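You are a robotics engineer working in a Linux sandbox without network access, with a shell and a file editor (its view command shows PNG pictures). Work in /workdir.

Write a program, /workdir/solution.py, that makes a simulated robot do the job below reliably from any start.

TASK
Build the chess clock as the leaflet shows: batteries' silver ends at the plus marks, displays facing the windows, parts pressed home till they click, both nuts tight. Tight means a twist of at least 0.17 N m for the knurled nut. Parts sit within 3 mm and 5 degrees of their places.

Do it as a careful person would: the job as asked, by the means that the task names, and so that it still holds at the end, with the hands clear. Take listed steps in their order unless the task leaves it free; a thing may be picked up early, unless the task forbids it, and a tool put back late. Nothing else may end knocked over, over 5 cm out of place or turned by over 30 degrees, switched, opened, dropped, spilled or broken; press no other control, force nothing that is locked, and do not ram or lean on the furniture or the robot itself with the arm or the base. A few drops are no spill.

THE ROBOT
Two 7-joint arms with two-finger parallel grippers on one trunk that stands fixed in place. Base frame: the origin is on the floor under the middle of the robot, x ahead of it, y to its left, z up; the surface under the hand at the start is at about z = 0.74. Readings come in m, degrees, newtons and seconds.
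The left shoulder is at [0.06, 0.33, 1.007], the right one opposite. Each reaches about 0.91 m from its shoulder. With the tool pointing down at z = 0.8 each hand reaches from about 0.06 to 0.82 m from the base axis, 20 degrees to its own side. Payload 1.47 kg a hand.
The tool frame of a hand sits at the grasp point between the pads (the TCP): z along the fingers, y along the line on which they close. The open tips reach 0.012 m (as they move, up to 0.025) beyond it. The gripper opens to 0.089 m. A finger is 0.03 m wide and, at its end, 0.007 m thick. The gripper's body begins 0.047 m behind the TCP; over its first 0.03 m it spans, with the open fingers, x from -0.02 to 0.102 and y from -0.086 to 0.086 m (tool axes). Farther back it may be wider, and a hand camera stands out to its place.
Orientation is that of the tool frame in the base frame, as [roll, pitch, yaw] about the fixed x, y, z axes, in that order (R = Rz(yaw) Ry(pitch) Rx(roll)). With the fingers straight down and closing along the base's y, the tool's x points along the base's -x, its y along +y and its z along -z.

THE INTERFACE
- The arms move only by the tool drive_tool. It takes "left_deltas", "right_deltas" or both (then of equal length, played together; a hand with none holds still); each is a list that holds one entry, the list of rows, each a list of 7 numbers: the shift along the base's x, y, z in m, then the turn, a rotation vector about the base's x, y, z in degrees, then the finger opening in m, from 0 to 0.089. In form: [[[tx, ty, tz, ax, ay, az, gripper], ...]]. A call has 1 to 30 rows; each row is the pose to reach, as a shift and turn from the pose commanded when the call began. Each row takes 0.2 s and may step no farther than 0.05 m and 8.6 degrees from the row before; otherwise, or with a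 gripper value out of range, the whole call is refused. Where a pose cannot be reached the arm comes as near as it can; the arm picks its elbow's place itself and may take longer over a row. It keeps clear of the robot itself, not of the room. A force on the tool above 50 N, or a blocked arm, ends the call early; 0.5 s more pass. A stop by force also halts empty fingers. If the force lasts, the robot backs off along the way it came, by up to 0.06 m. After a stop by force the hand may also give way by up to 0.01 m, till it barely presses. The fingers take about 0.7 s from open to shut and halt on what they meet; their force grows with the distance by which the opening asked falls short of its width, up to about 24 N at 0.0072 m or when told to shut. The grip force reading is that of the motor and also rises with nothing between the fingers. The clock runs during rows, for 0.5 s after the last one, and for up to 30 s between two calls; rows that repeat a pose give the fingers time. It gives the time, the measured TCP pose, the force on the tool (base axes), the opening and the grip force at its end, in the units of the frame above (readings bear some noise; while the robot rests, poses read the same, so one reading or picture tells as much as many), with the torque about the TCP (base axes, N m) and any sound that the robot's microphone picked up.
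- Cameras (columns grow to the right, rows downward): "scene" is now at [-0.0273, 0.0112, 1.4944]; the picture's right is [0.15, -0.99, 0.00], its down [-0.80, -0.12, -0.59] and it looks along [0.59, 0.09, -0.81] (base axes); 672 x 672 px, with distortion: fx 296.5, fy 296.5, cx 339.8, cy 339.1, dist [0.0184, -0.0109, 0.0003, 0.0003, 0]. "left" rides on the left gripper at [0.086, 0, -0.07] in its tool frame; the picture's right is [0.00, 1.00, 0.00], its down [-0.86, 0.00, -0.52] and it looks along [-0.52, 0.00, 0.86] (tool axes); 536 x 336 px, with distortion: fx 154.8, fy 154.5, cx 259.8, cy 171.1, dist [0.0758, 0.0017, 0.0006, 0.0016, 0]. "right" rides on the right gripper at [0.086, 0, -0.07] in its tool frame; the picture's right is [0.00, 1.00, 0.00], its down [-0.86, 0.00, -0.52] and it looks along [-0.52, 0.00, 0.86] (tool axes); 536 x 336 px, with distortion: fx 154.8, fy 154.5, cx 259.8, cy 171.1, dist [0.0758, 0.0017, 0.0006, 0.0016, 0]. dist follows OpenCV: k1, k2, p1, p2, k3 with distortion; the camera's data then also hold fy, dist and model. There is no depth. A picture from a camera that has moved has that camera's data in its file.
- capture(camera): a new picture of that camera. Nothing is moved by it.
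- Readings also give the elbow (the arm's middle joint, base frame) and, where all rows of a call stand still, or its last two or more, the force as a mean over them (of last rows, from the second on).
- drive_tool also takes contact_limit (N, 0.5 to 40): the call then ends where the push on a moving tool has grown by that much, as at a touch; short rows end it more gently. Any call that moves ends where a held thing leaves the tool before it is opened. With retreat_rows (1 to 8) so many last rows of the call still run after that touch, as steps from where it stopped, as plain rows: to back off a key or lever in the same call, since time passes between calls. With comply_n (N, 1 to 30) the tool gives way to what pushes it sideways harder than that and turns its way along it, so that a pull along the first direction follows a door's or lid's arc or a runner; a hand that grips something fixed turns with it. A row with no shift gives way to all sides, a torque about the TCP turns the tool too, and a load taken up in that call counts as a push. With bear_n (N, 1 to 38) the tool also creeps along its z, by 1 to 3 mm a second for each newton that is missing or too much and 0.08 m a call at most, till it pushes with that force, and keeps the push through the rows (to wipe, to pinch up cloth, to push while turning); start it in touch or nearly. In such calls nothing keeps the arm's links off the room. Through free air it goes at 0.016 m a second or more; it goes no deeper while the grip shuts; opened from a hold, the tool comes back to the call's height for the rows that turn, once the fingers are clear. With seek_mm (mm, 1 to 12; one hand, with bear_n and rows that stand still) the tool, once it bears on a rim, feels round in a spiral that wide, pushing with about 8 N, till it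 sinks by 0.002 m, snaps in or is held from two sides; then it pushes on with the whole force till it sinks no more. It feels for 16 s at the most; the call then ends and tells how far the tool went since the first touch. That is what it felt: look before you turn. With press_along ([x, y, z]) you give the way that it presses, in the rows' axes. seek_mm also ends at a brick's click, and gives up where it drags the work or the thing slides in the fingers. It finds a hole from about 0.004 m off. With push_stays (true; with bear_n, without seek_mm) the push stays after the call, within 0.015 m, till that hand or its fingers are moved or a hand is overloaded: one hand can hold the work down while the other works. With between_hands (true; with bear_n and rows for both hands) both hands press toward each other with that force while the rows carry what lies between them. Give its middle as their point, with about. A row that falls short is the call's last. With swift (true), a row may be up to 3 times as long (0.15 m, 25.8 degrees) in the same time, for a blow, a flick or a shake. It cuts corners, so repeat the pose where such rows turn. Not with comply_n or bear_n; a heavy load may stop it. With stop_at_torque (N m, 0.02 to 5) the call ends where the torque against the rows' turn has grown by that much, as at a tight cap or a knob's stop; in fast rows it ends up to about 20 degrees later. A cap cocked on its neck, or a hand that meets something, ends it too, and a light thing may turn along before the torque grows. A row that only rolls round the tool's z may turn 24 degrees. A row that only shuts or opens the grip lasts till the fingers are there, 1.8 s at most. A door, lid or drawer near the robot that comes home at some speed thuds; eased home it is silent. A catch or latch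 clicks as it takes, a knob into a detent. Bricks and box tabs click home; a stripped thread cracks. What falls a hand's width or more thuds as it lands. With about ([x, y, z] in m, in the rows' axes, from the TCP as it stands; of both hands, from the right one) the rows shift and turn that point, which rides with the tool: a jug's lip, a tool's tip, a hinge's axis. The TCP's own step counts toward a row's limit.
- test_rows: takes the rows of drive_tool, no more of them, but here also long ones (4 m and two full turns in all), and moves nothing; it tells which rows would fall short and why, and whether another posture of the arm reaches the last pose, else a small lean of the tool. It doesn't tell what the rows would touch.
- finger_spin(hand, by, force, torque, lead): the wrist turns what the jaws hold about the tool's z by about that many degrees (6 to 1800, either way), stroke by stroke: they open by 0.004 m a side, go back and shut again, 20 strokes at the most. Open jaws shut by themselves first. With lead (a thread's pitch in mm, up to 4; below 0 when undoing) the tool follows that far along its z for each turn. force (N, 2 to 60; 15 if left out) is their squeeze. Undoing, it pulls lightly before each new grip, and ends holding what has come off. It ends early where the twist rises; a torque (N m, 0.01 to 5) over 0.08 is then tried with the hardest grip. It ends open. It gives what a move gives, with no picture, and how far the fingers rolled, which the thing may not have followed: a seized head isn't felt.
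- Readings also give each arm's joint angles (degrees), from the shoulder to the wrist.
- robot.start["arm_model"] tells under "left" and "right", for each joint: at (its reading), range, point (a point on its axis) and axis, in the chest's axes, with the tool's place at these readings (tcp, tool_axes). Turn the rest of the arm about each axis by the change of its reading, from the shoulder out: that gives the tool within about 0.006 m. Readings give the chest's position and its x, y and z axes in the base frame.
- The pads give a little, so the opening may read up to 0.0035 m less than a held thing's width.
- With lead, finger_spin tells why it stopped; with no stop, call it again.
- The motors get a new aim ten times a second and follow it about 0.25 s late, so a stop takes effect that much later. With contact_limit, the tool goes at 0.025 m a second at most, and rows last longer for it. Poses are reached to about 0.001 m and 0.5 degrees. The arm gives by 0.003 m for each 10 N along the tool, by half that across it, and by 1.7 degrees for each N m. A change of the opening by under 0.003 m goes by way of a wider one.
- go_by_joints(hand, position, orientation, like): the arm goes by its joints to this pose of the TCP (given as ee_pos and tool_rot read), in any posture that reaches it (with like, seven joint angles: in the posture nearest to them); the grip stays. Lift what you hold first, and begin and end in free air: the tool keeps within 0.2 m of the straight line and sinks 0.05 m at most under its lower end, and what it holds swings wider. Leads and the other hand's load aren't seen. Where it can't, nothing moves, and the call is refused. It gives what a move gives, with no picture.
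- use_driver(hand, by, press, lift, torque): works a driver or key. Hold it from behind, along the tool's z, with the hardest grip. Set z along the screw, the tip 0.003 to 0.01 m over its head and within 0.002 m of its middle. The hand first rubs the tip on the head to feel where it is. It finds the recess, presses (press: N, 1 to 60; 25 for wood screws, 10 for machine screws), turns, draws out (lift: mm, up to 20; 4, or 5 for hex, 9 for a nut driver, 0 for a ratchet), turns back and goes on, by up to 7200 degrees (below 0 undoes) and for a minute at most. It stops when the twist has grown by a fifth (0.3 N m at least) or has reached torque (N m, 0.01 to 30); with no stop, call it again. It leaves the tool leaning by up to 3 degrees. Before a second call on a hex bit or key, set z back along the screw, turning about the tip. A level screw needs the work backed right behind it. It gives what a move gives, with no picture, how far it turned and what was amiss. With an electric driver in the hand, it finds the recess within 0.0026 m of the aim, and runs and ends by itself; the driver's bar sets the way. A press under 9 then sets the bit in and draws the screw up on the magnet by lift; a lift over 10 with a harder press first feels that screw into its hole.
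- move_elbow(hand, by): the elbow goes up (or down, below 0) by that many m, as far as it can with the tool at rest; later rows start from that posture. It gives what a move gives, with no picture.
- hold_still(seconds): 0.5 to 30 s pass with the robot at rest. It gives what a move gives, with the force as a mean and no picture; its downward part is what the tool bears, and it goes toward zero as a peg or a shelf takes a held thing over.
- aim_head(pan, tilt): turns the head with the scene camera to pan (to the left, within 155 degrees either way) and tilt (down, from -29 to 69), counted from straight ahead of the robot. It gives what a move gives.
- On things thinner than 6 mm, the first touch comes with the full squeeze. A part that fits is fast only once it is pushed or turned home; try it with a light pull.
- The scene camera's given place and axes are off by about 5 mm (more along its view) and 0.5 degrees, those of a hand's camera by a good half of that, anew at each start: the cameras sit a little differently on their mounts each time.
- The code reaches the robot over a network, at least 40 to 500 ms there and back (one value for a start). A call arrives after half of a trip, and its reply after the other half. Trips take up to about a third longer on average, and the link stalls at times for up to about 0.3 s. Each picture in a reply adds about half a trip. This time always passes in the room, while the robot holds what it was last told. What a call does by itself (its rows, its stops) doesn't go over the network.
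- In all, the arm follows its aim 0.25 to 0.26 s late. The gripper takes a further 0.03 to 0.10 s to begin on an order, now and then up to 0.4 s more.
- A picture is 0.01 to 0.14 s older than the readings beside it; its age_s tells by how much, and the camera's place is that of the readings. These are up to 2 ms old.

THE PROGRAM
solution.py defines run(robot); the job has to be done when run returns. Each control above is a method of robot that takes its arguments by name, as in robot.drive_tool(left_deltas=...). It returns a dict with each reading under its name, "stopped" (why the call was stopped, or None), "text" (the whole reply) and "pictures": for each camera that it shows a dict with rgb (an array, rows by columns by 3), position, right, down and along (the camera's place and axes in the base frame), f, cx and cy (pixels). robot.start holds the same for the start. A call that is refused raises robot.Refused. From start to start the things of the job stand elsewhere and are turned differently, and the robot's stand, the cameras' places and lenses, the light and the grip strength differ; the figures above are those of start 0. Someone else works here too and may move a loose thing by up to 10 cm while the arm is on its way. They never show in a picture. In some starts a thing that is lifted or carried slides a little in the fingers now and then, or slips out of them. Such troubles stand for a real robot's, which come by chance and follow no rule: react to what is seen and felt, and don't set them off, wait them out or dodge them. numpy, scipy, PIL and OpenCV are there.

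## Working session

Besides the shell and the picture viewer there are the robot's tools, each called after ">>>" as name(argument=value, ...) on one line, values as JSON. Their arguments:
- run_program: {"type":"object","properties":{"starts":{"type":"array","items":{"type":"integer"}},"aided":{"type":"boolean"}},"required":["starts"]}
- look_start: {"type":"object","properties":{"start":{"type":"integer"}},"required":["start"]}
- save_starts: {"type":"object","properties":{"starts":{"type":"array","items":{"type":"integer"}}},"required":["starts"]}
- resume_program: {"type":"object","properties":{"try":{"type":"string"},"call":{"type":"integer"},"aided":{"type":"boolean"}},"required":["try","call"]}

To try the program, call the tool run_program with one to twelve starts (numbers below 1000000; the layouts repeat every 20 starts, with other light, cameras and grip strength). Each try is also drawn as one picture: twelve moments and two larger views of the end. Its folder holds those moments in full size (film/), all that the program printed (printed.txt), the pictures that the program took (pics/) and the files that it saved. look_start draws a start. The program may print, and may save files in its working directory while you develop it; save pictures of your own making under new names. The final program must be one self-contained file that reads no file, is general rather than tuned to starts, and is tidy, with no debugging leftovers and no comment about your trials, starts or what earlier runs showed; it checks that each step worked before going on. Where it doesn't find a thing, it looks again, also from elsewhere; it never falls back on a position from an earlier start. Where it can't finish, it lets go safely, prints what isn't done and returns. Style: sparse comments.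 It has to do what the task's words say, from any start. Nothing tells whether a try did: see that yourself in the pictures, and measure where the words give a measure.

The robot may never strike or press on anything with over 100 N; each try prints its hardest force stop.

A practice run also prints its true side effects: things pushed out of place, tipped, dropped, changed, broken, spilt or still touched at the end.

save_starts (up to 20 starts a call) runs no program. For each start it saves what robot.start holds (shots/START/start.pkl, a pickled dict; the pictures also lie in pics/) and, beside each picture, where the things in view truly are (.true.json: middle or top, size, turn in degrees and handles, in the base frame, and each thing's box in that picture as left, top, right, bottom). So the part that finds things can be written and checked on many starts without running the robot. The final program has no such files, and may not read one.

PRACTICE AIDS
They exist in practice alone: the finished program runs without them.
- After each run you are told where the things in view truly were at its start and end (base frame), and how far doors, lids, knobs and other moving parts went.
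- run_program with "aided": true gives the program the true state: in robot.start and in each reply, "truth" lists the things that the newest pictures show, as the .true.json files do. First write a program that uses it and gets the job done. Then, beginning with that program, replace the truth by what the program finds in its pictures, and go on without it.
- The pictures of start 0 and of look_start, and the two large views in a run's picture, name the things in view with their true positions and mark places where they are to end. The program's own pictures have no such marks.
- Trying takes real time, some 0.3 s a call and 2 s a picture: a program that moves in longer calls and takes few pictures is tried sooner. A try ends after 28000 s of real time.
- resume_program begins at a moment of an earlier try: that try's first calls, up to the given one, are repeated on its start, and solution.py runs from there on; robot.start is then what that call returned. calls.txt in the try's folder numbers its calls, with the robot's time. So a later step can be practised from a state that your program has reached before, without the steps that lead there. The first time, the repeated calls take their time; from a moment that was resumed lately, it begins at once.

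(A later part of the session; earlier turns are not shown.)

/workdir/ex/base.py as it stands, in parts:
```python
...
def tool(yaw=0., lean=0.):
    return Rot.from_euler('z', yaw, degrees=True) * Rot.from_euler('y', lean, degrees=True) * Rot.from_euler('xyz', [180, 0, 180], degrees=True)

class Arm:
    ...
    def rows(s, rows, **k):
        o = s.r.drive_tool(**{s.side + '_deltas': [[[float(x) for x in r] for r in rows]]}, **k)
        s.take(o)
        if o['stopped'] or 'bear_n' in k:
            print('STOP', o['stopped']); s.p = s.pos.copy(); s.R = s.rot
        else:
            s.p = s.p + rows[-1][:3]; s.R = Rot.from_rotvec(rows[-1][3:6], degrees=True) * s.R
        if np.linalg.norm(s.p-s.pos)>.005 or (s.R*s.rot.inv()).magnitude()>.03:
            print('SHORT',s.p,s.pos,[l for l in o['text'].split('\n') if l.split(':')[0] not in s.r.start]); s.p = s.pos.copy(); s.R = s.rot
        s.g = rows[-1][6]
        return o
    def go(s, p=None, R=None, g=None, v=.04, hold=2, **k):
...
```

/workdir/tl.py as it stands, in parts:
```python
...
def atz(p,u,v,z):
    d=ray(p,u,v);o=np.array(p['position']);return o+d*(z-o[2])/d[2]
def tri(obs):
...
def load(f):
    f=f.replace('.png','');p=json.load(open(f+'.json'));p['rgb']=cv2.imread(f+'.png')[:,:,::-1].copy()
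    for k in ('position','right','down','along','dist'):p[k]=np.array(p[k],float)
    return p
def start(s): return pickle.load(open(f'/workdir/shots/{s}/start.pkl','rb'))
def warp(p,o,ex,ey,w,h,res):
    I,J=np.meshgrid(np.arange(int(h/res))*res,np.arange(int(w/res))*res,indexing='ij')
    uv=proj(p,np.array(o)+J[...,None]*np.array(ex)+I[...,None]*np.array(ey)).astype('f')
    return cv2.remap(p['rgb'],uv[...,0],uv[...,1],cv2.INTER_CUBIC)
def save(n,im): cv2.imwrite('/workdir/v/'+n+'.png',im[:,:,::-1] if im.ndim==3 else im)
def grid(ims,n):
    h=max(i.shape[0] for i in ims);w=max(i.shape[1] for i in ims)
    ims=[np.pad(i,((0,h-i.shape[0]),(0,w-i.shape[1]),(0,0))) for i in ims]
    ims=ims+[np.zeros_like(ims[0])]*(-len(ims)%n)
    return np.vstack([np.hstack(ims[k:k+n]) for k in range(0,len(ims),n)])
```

View /workdir/v/a.png

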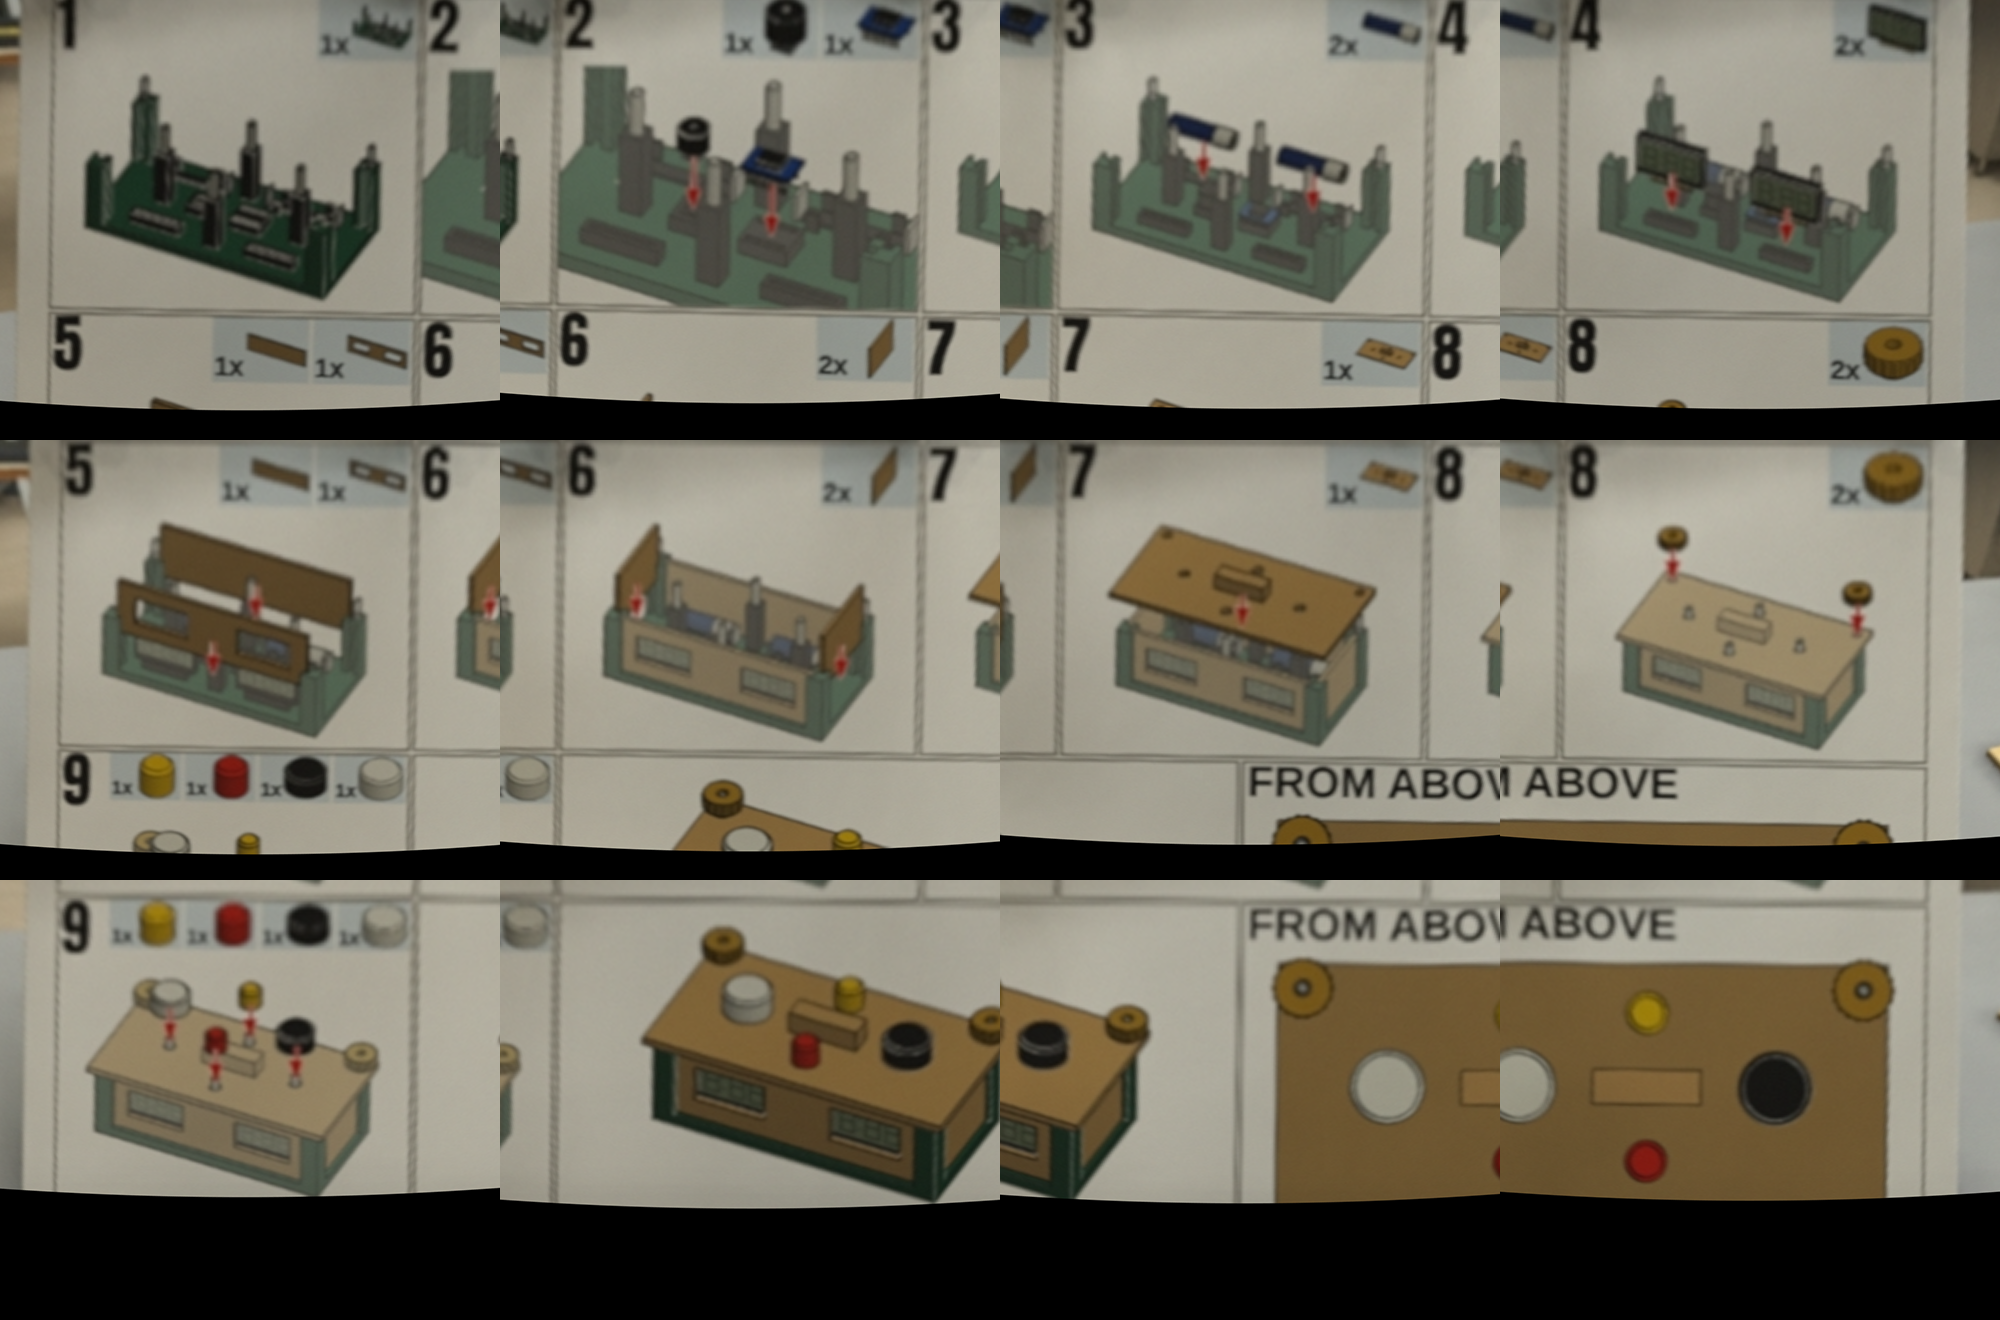

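View /workdir/v/b.png

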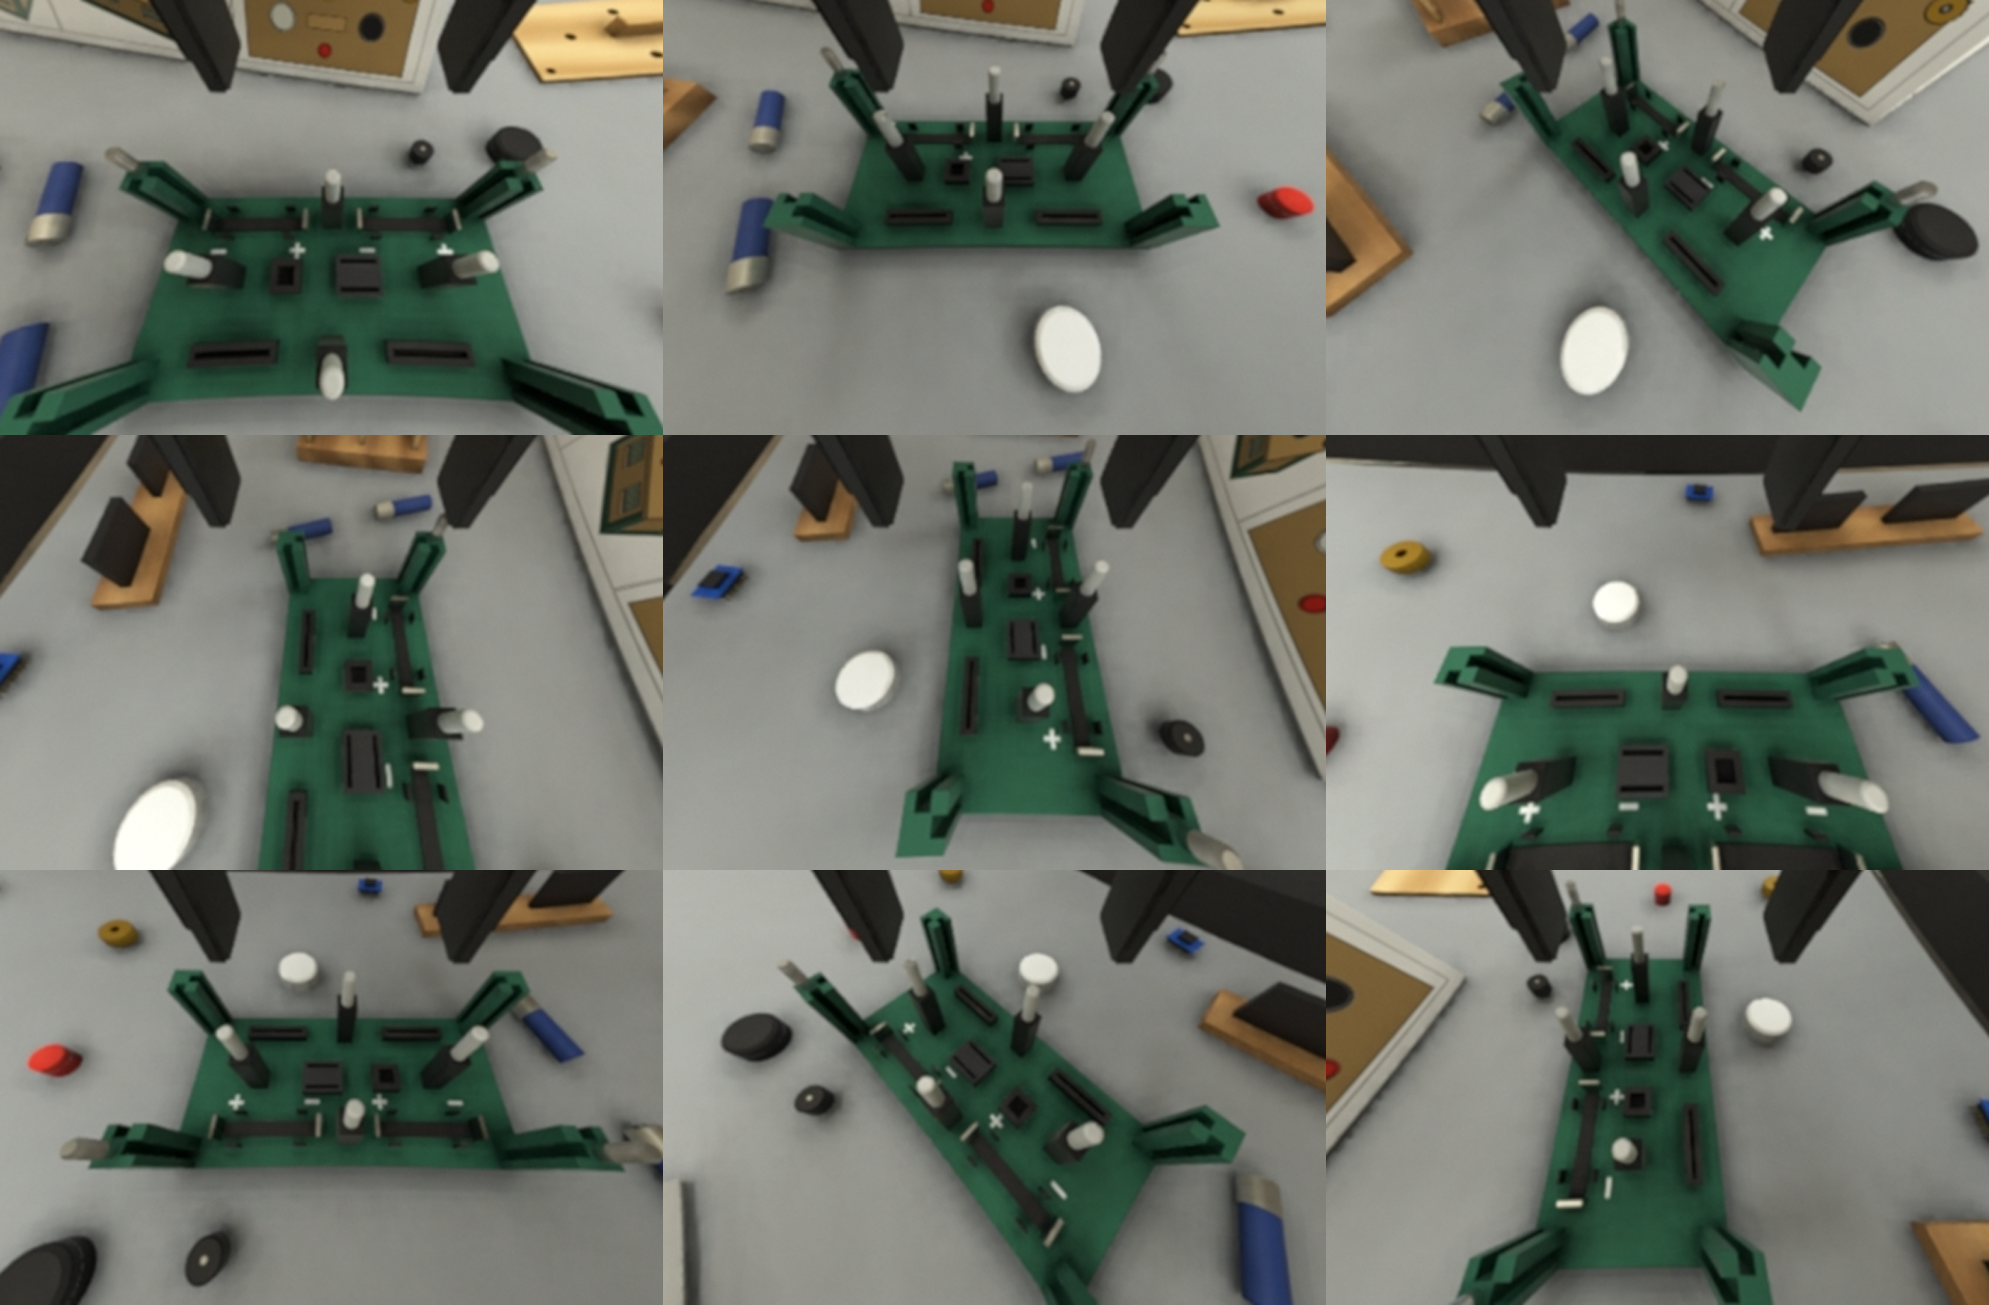

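```bash
cd /workdir
cat ex/base.py - > solution.py <<'E'

def run(robot):
    L, R = Arm(robot, 'left'), Arm(robot, 'right')
    tr = robot.start['truth']
    def where(n,k=0): return np.array([t for t in tr if t['name']==n][k]['centre'])
    c=np.array([.525,.055,0])
    def ring(A,c,z,yaws,off,zt=.93,lean=0):
        c=np.array([c[0],c[1],0])
        A.go([*A.p[:2],max(zt,A.p[2])],hold=0)
        for i,yaw in enumerate(yaws):
            T=tool(yaw,lean)
            p=c-tool(yaw).apply([.086-off,0,0])
            if i==0:
                A.go(A.p*.5+.5*(p+[0,0,zt]),tool((yaw+A.yaw)/2),hold=0)
                A.go(p+[0,0,zt],T,hold=0)
            A.go(p+[0,0,z],T,hold=3); A.yaw=yaw
            robot.capture(camera=A.side)
    L.yaw=R.yaw=0
    R.go([.35,-.55,1.05])
    ring(L,c,.845,(0,90,180,270),.02)
    ring(L,c,.845,(315,225,135,45),.045,zt=.85)
    ring(L,where('timer module'),.77,(50,90,130),.05)
    ring(L,where('battery',1),.83,(130,180,220),.03)
    ring(L,where('display module'),.81,(270,180,135,90,45,0),.06)
    ring(L,where('window panel'),.83,(0,45,90,180,270),.07)
    L.go([.45,.3,.95],tool(180)); L.go([.4,.4,.95],tool(90))
    ring(R,c,.845,(0,-90,-180,-270),.02)
    ring(R,c,.845,(-315,-225,-135,-45),.045,zt=.85)
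    ring(R,where('top panel'),.80,(0,-90,-180,-270),.04)
    ring(R,where('knurled nut'),.78,(-270,-180,-90),.05)
    ring(R,where('buzzer'),.78,(-90,-180,-270),.05)
    ring(R,where('small button'),.78,(-270,-180,-90),.05)
    R.go([.45,-.2,.95],tool(-180))
    R.go([.45,-.05,.95],tool(-180))
    L.go([.45,.25,.95],tool(0));L.go([.45,.25,.95],tool(0))
    print(robot.capture(camera='scene')['text'])
E
sed -i 's/>.005 or (s.R\*s.rot.inv()).magnitude()>.03/>.012 or (s.R*s.rot.inv()).magnitude()>.06/' solution.py ex/base.py; python3 -c "
from tl import *
d=start(3);p=d['pictures']['scene']
im=p['rgb'].astype(int);m=(im[...,1]>im[...,0]+25)&(im[...,1]>im[...,2]+5);m[:280]=0
v,u=np.nonzero(m);print(atz(p,u.mean(),v.mean(),.752))"
```

```text
[0.52567896 0.05343232 0.752     ]
```

>>> run_program(starts=[3,23], aided=true)

```text
start 3: the program ran to its end; ended at 223 s after 136 calls; force stops 0; side effects: none; picture: runs/005_start3/film.png
truly, at the start (base frame, m): window panel middle [0.576, 0.32, 0.769], turned -72.0 degrees; long panel middle [0.623, 0.336, 0.769], turned -72.0 degrees; short panel middle [0.512, 0.353, 0.769], turned -72.0 degrees; short panel middle [0.545, 0.255, 0.769], turned -72.0 degrees; top panel middle [0.566, -0.152, 0.749], turned -173.0 degrees; timer module middle [0.449, -0.002, 0.747], turned 129.0 degrees; buzzer middle [0.372, -0.416, 0.748], turned -46.0 degrees; battery middle [0.355, 0.474, 0.747], turned -32.0 degrees; display module middle [0.356, 0.276, 0.762], turned -95.0 degrees; battery middle [0.439, 0.159, 0.747], turned 164.0 degrees; display module middle [0.349, 0.191, 0.762], turned -95.0 degrees; knurled nut middle [0.39, -0.276, 0.746], turned -179.0 degrees; knurled nut middle [0.38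, -0.113, 0.746], turned 152.0 degrees; large button middle [0.395, 0.007, 0.748], turned -20.0 degrees; large button middle [0.449, -0.344, 0.748], turned 81.0 degrees; small button middle [0.378, -0.321, 0.748], turned -140.0 degrees
truly, at the end (base frame, m): window panel middle [0.576, 0.32, 0.769], turned -72.0 degrees; long panel middle [0.623, 0.336, 0.769], turned -72.0 degrees; short panel middle [0.512, 0.353, 0.769], turned -72.0 degrees; short panel middle [0.545, 0.255, 0.769], turned -72.0 degrees; top panel middle [0.566, -0.152, 0.749], turned -173.0 degrees; timer module middle [0.428, 0.004, 0.747], turned 133.0 degrees; buzzer middle [0.372, -0.416, 0.748], turned -46.0 degrees; battery middle [0.355, 0.474, 0.747], turned -32.0 degrees; display module middle [0.356, 0.276, 0.762], turned -95.0 degrees; battery middle [0.439, 0.159, 0.747], turned 164.0 degrees; display module middle [0.349, 0.191, 0.762], turned -95.0 degrees; knurled nut middle [0.39, -0.276, 0.746], turned -179.0 degrees; knurled nut middle [0.38, -0.113, 0.746], turned 152.0 degrees; large button middle [0.395, 0.007, 0.748], turned -20.0 degrees; large button middle [0.449, -0.344, 0.748], turned 81.0 degrees; small button middle [0.378, -0.321, 0.748], turned -140.0 degrees
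taken

start 23: the program ran to its end; ended at 231 s after 136 calls; force stops 0; side effects: none; picture: runs/005_start23/film.png
truly, at the start (base frame, m): window panel middle [0.576, 0.32, 0.769], turned -72.0 degrees; long panel middle [0.623, 0.336, 0.769], turned -72.0 degrees; short panel middle [0.512, 0.353, 0.769], turned -72.0 degrees; short panel middle [0.545, 0.255, 0.769], turned -72.0 degrees; top panel middle [0.566, -0.152, 0.749], turned -173.0 degrees; timer module middle [0.449, -0.002, 0.747], turned 129.0 degrees; buzzer middle [0.372, -0.416, 0.748], turned -46.0 degrees; battery middle [0.355, 0.474, 0.747], turned -32.0 degrees; display module middle [0.356, 0.276, 0.762], turned -95.0 degrees; battery middle [0.439, 0.159, 0.747], turned 164.0 degrees; display module middle [0.349, 0.191, 0.762], turned -95.0 degrees; knurled nut middle [0.39, -0.276, 0.746], turned -179.0 degrees; knurled nut middle [0.38, -0.113, 0.746], turned 152.0 degrees; large button middle [0.395, 0.007, 0.748], turned -20.0 degrees; large button middle [0.449, -0.344, 0.748], turned 81.0 degrees; small button middle [0.378, -0.321, 0.748], turned -140.0 degrees
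truly, at the end (base frame, m): window panel middle [0.576, 0.32, 0.769], turned -72.0 degrees; long panel middle [0.623, 0.336, 0.769], turned -72.0 degrees; short panel middle [0.512, 0.353, 0.769], turned -72.0 degrees; short panel middle [0.545, 0.255, 0.769], turned -72.0 degrees; top panel middle [0.566, -0.152, 0.749], turned -173.0 degrees; timer module middle [0.426, 0.005, 0.747], turned 135.0 degrees; buzzer middle [0.372, -0.416, 0.748], turned -46.0 degrees; battery middle [0.355, 0.474, 0.747], turned -32.0 degrees; display module middle [0.356, 0.276, 0.762], turned -95.0 degrees; battery middle [0.439, 0.159, 0.747], turned 164.0 degrees; display module middle [0.349, 0.191, 0.762], turned -95.0 degrees; knurled nut middle [0.39, -0.276, 0.746], turned -179.0 degrees; knurled nut middle [0.38, -0.113, 0.746], turned 152.0 degrees; large button middle [0.395, 0.007, 0.748], turned -20.0 degrees; large button middle [0.449, -0.344, 0.748], turned 81.0 degrees; small button middle [0.378, -0.321, 0.748], turned -140.0 degrees
taken
```

```bash
cd /workdir; ls runs; ls -l --time-style=full-iso runs/*/printed.txt
```

```text
003_start0
004_start11
005_start23
005_start3
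-rw-r--r-- 1 agent agent 6573 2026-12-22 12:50:26.751911807 +0000 runs/003_start0/printed.txt
-rw-r--r-- 1 agent agent 2939 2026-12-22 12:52:53.400229537 +0000 runs/004_start11/printed.txt
-rw-r--r-- 1 agent agent    6 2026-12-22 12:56:59.455894171 +0000 runs/005_start23/printed.txt
-rw-r--r-- 1 agent agent    6 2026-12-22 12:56:55.727894339 +0000 runs/005_start3/printed.txt
```

```bash
cd /workdir; cp -r runs/005_start3/pics keep/005a; cp -r runs/005_start23/pics keep/005b; python3 - <<'E'
from tl import *
fs=sorted(glob.glob('keep/005a/*.png'))[3:]
print([(i,os.path.basename(f)) for i,f in enumerate(fs)][::6])
def crop(i,P,r):
    p=load(fs[i]);d=np.array(P)-p['position'];d/=np.linalg.norm(d)
    ex=np.cross(d,[0,0,1.]);ex/=np.linalg.norm(ex);ey=np.cross(d,ex)
    im=warp(p,np.array(P)-ex*r-ey*r*.8,ex,ey,2*r,1.6*r,2*r/330)
    cv2.putText(im,str(i),(3,14),0,.5,(255,0,0),1);return im
ims=[crop(i,[.44,0,.747],.035) for i in (8,9,10)]+[crop(i,[.439,.159,.747],.04) for i in (11,12,13)]+[crop(i,[.356,.276,.762],.05) for i in range(14,20)]+[crop(i,[.576,.32,.769],.11) for i in range(20,25)]
ims+=[crop(i,[.566,-.152,.749],.11) for i in range(33,37)]+[crop(i,[.39,-.276,.746],.022) for i in range(37,40)]+[crop(i,[.372,-.416,.748],.022) for i in range(40,43)]+[crop(i,[.378,-.321,.748],.022) for i in range(43,46)]
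save('a',grid(ims,6))
E
```

```text
[(0, '007_left.png'), (6, '026_left.png'), (12, '048_left.png'), (18, '066_left.png'), (24, '085_left.png'), (30, '110_right.png'), (36, '128_right.png'), (42, '148_right.png')]
```

View /workdir/v/a.png

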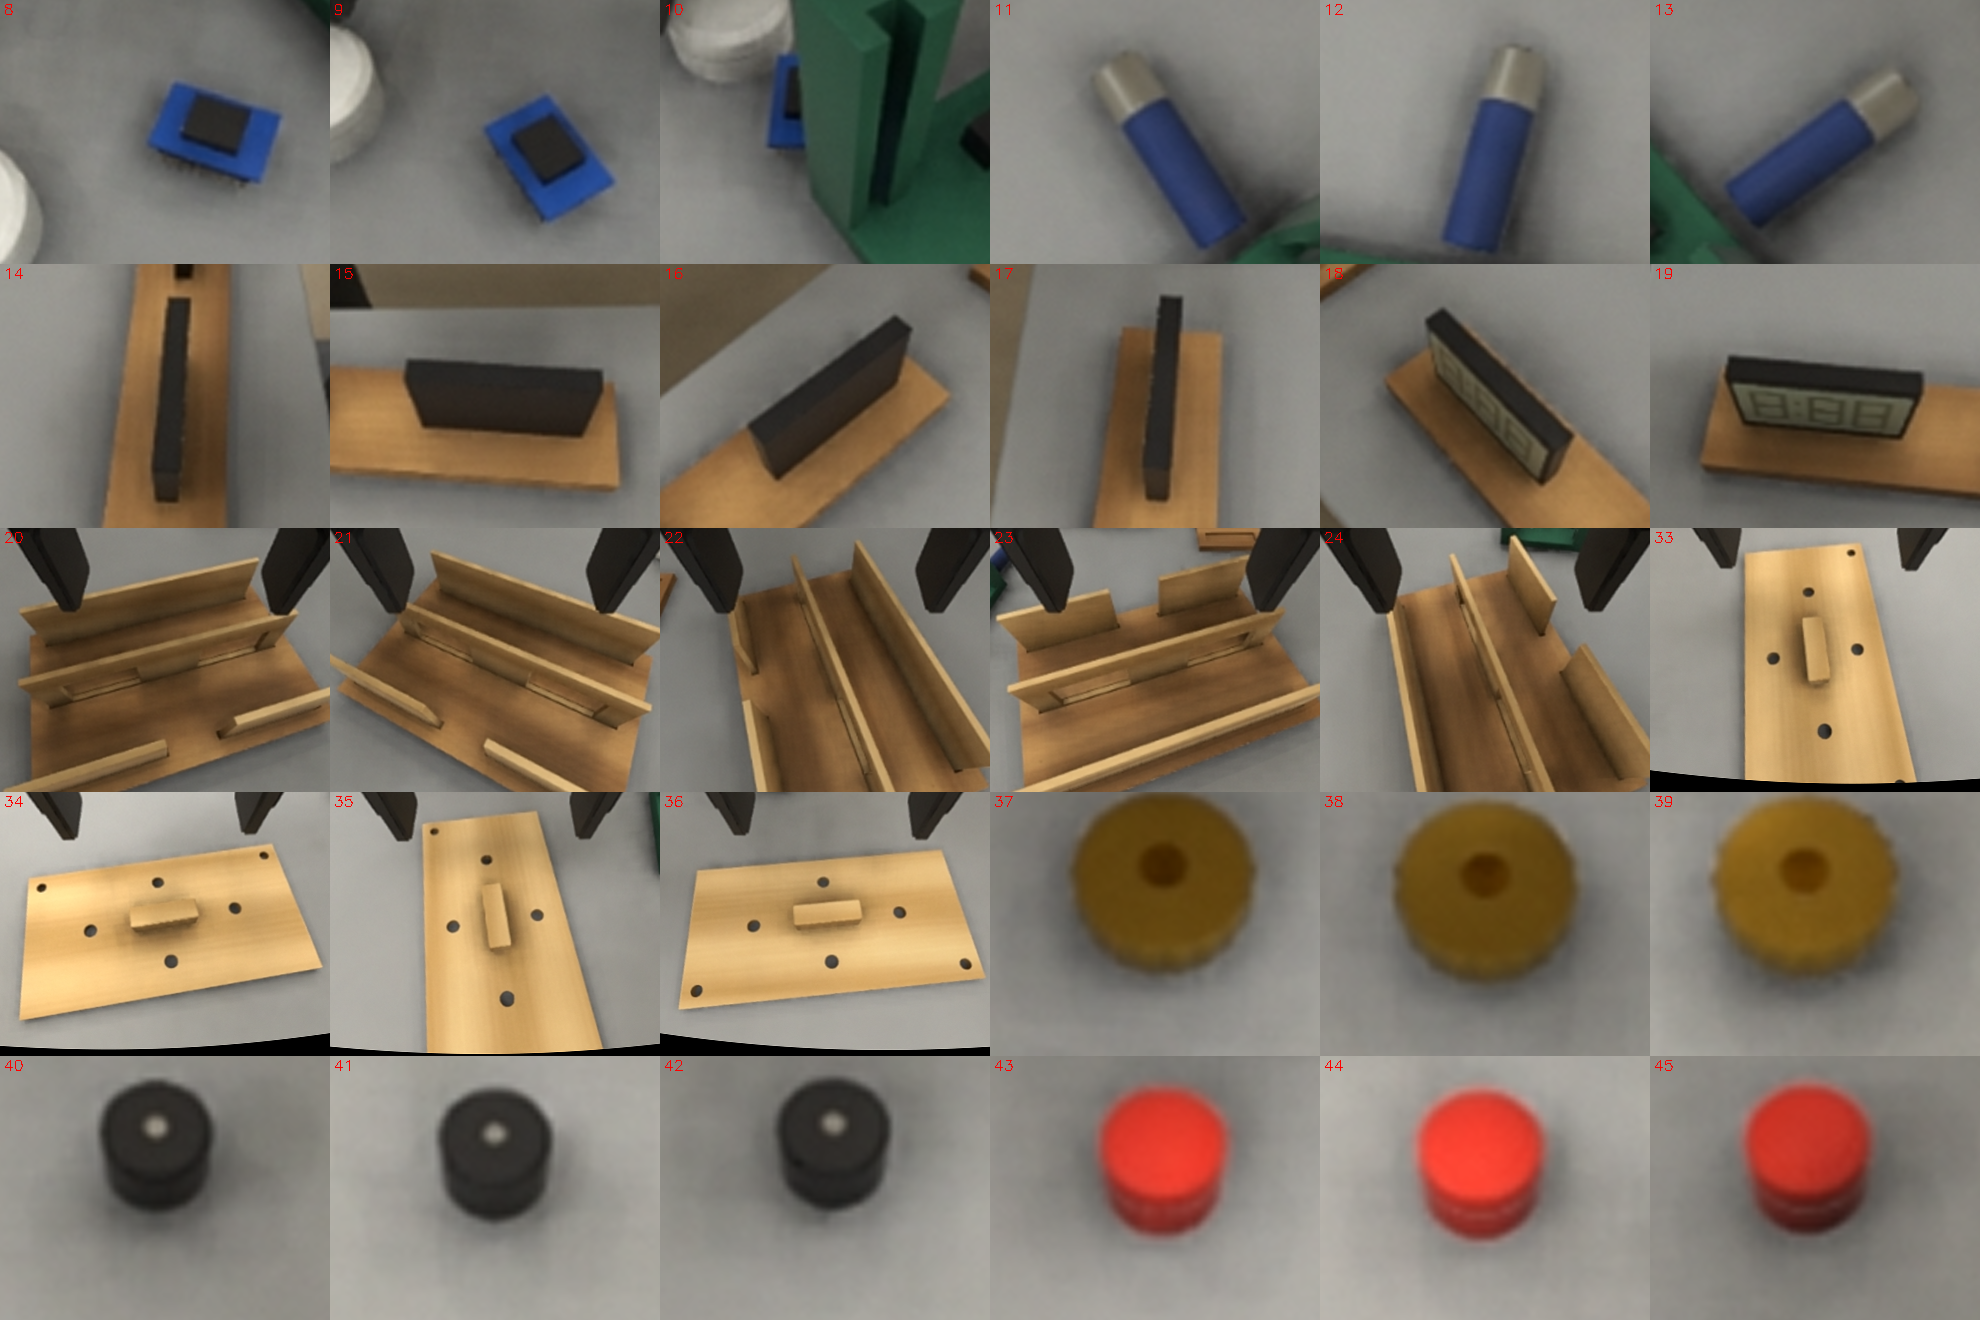

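```bash
cd /workdir; cat > ex/ba0.py <<'E'
import sys;sys.path.insert(0,'/workdir')
from tl import *
from scipy.spatial.transform import Rotation as Rot
from scipy.optimize import least_squares
fs=sorted(glob.glob('keep/005a/*.png'))[3:]
V=[load(fs[i]) for i in list(range(8))+list(range(25,33))]
def corr(p,c):
    R=np.stack([p['right'],p['down'],p['along']],1);q=dict(p)
    q['position']=p['position']+R@c[:3];R=R@Rot.from_rotvec(c[3:]).as_matrix()
    q['right'],q['down'],q['along']=R.T;return q
ims=[]
for i in (0,2,9,11):
    im=warp(V[i],[.525+.07,.055+.11,.745],[0,-1,0],[-1,0,0],.22,.14,.00025)
    for k in range(0,880,40): cv2.line(im,(k,0),(k,8),(255,0,0)); cv2.line(im,(0,k),(8,k),(255,0,0))
    ims.append(im)
save('a',grid(ims,2))
E
python3 ex/ba0.py
```

```text
(no output)
```

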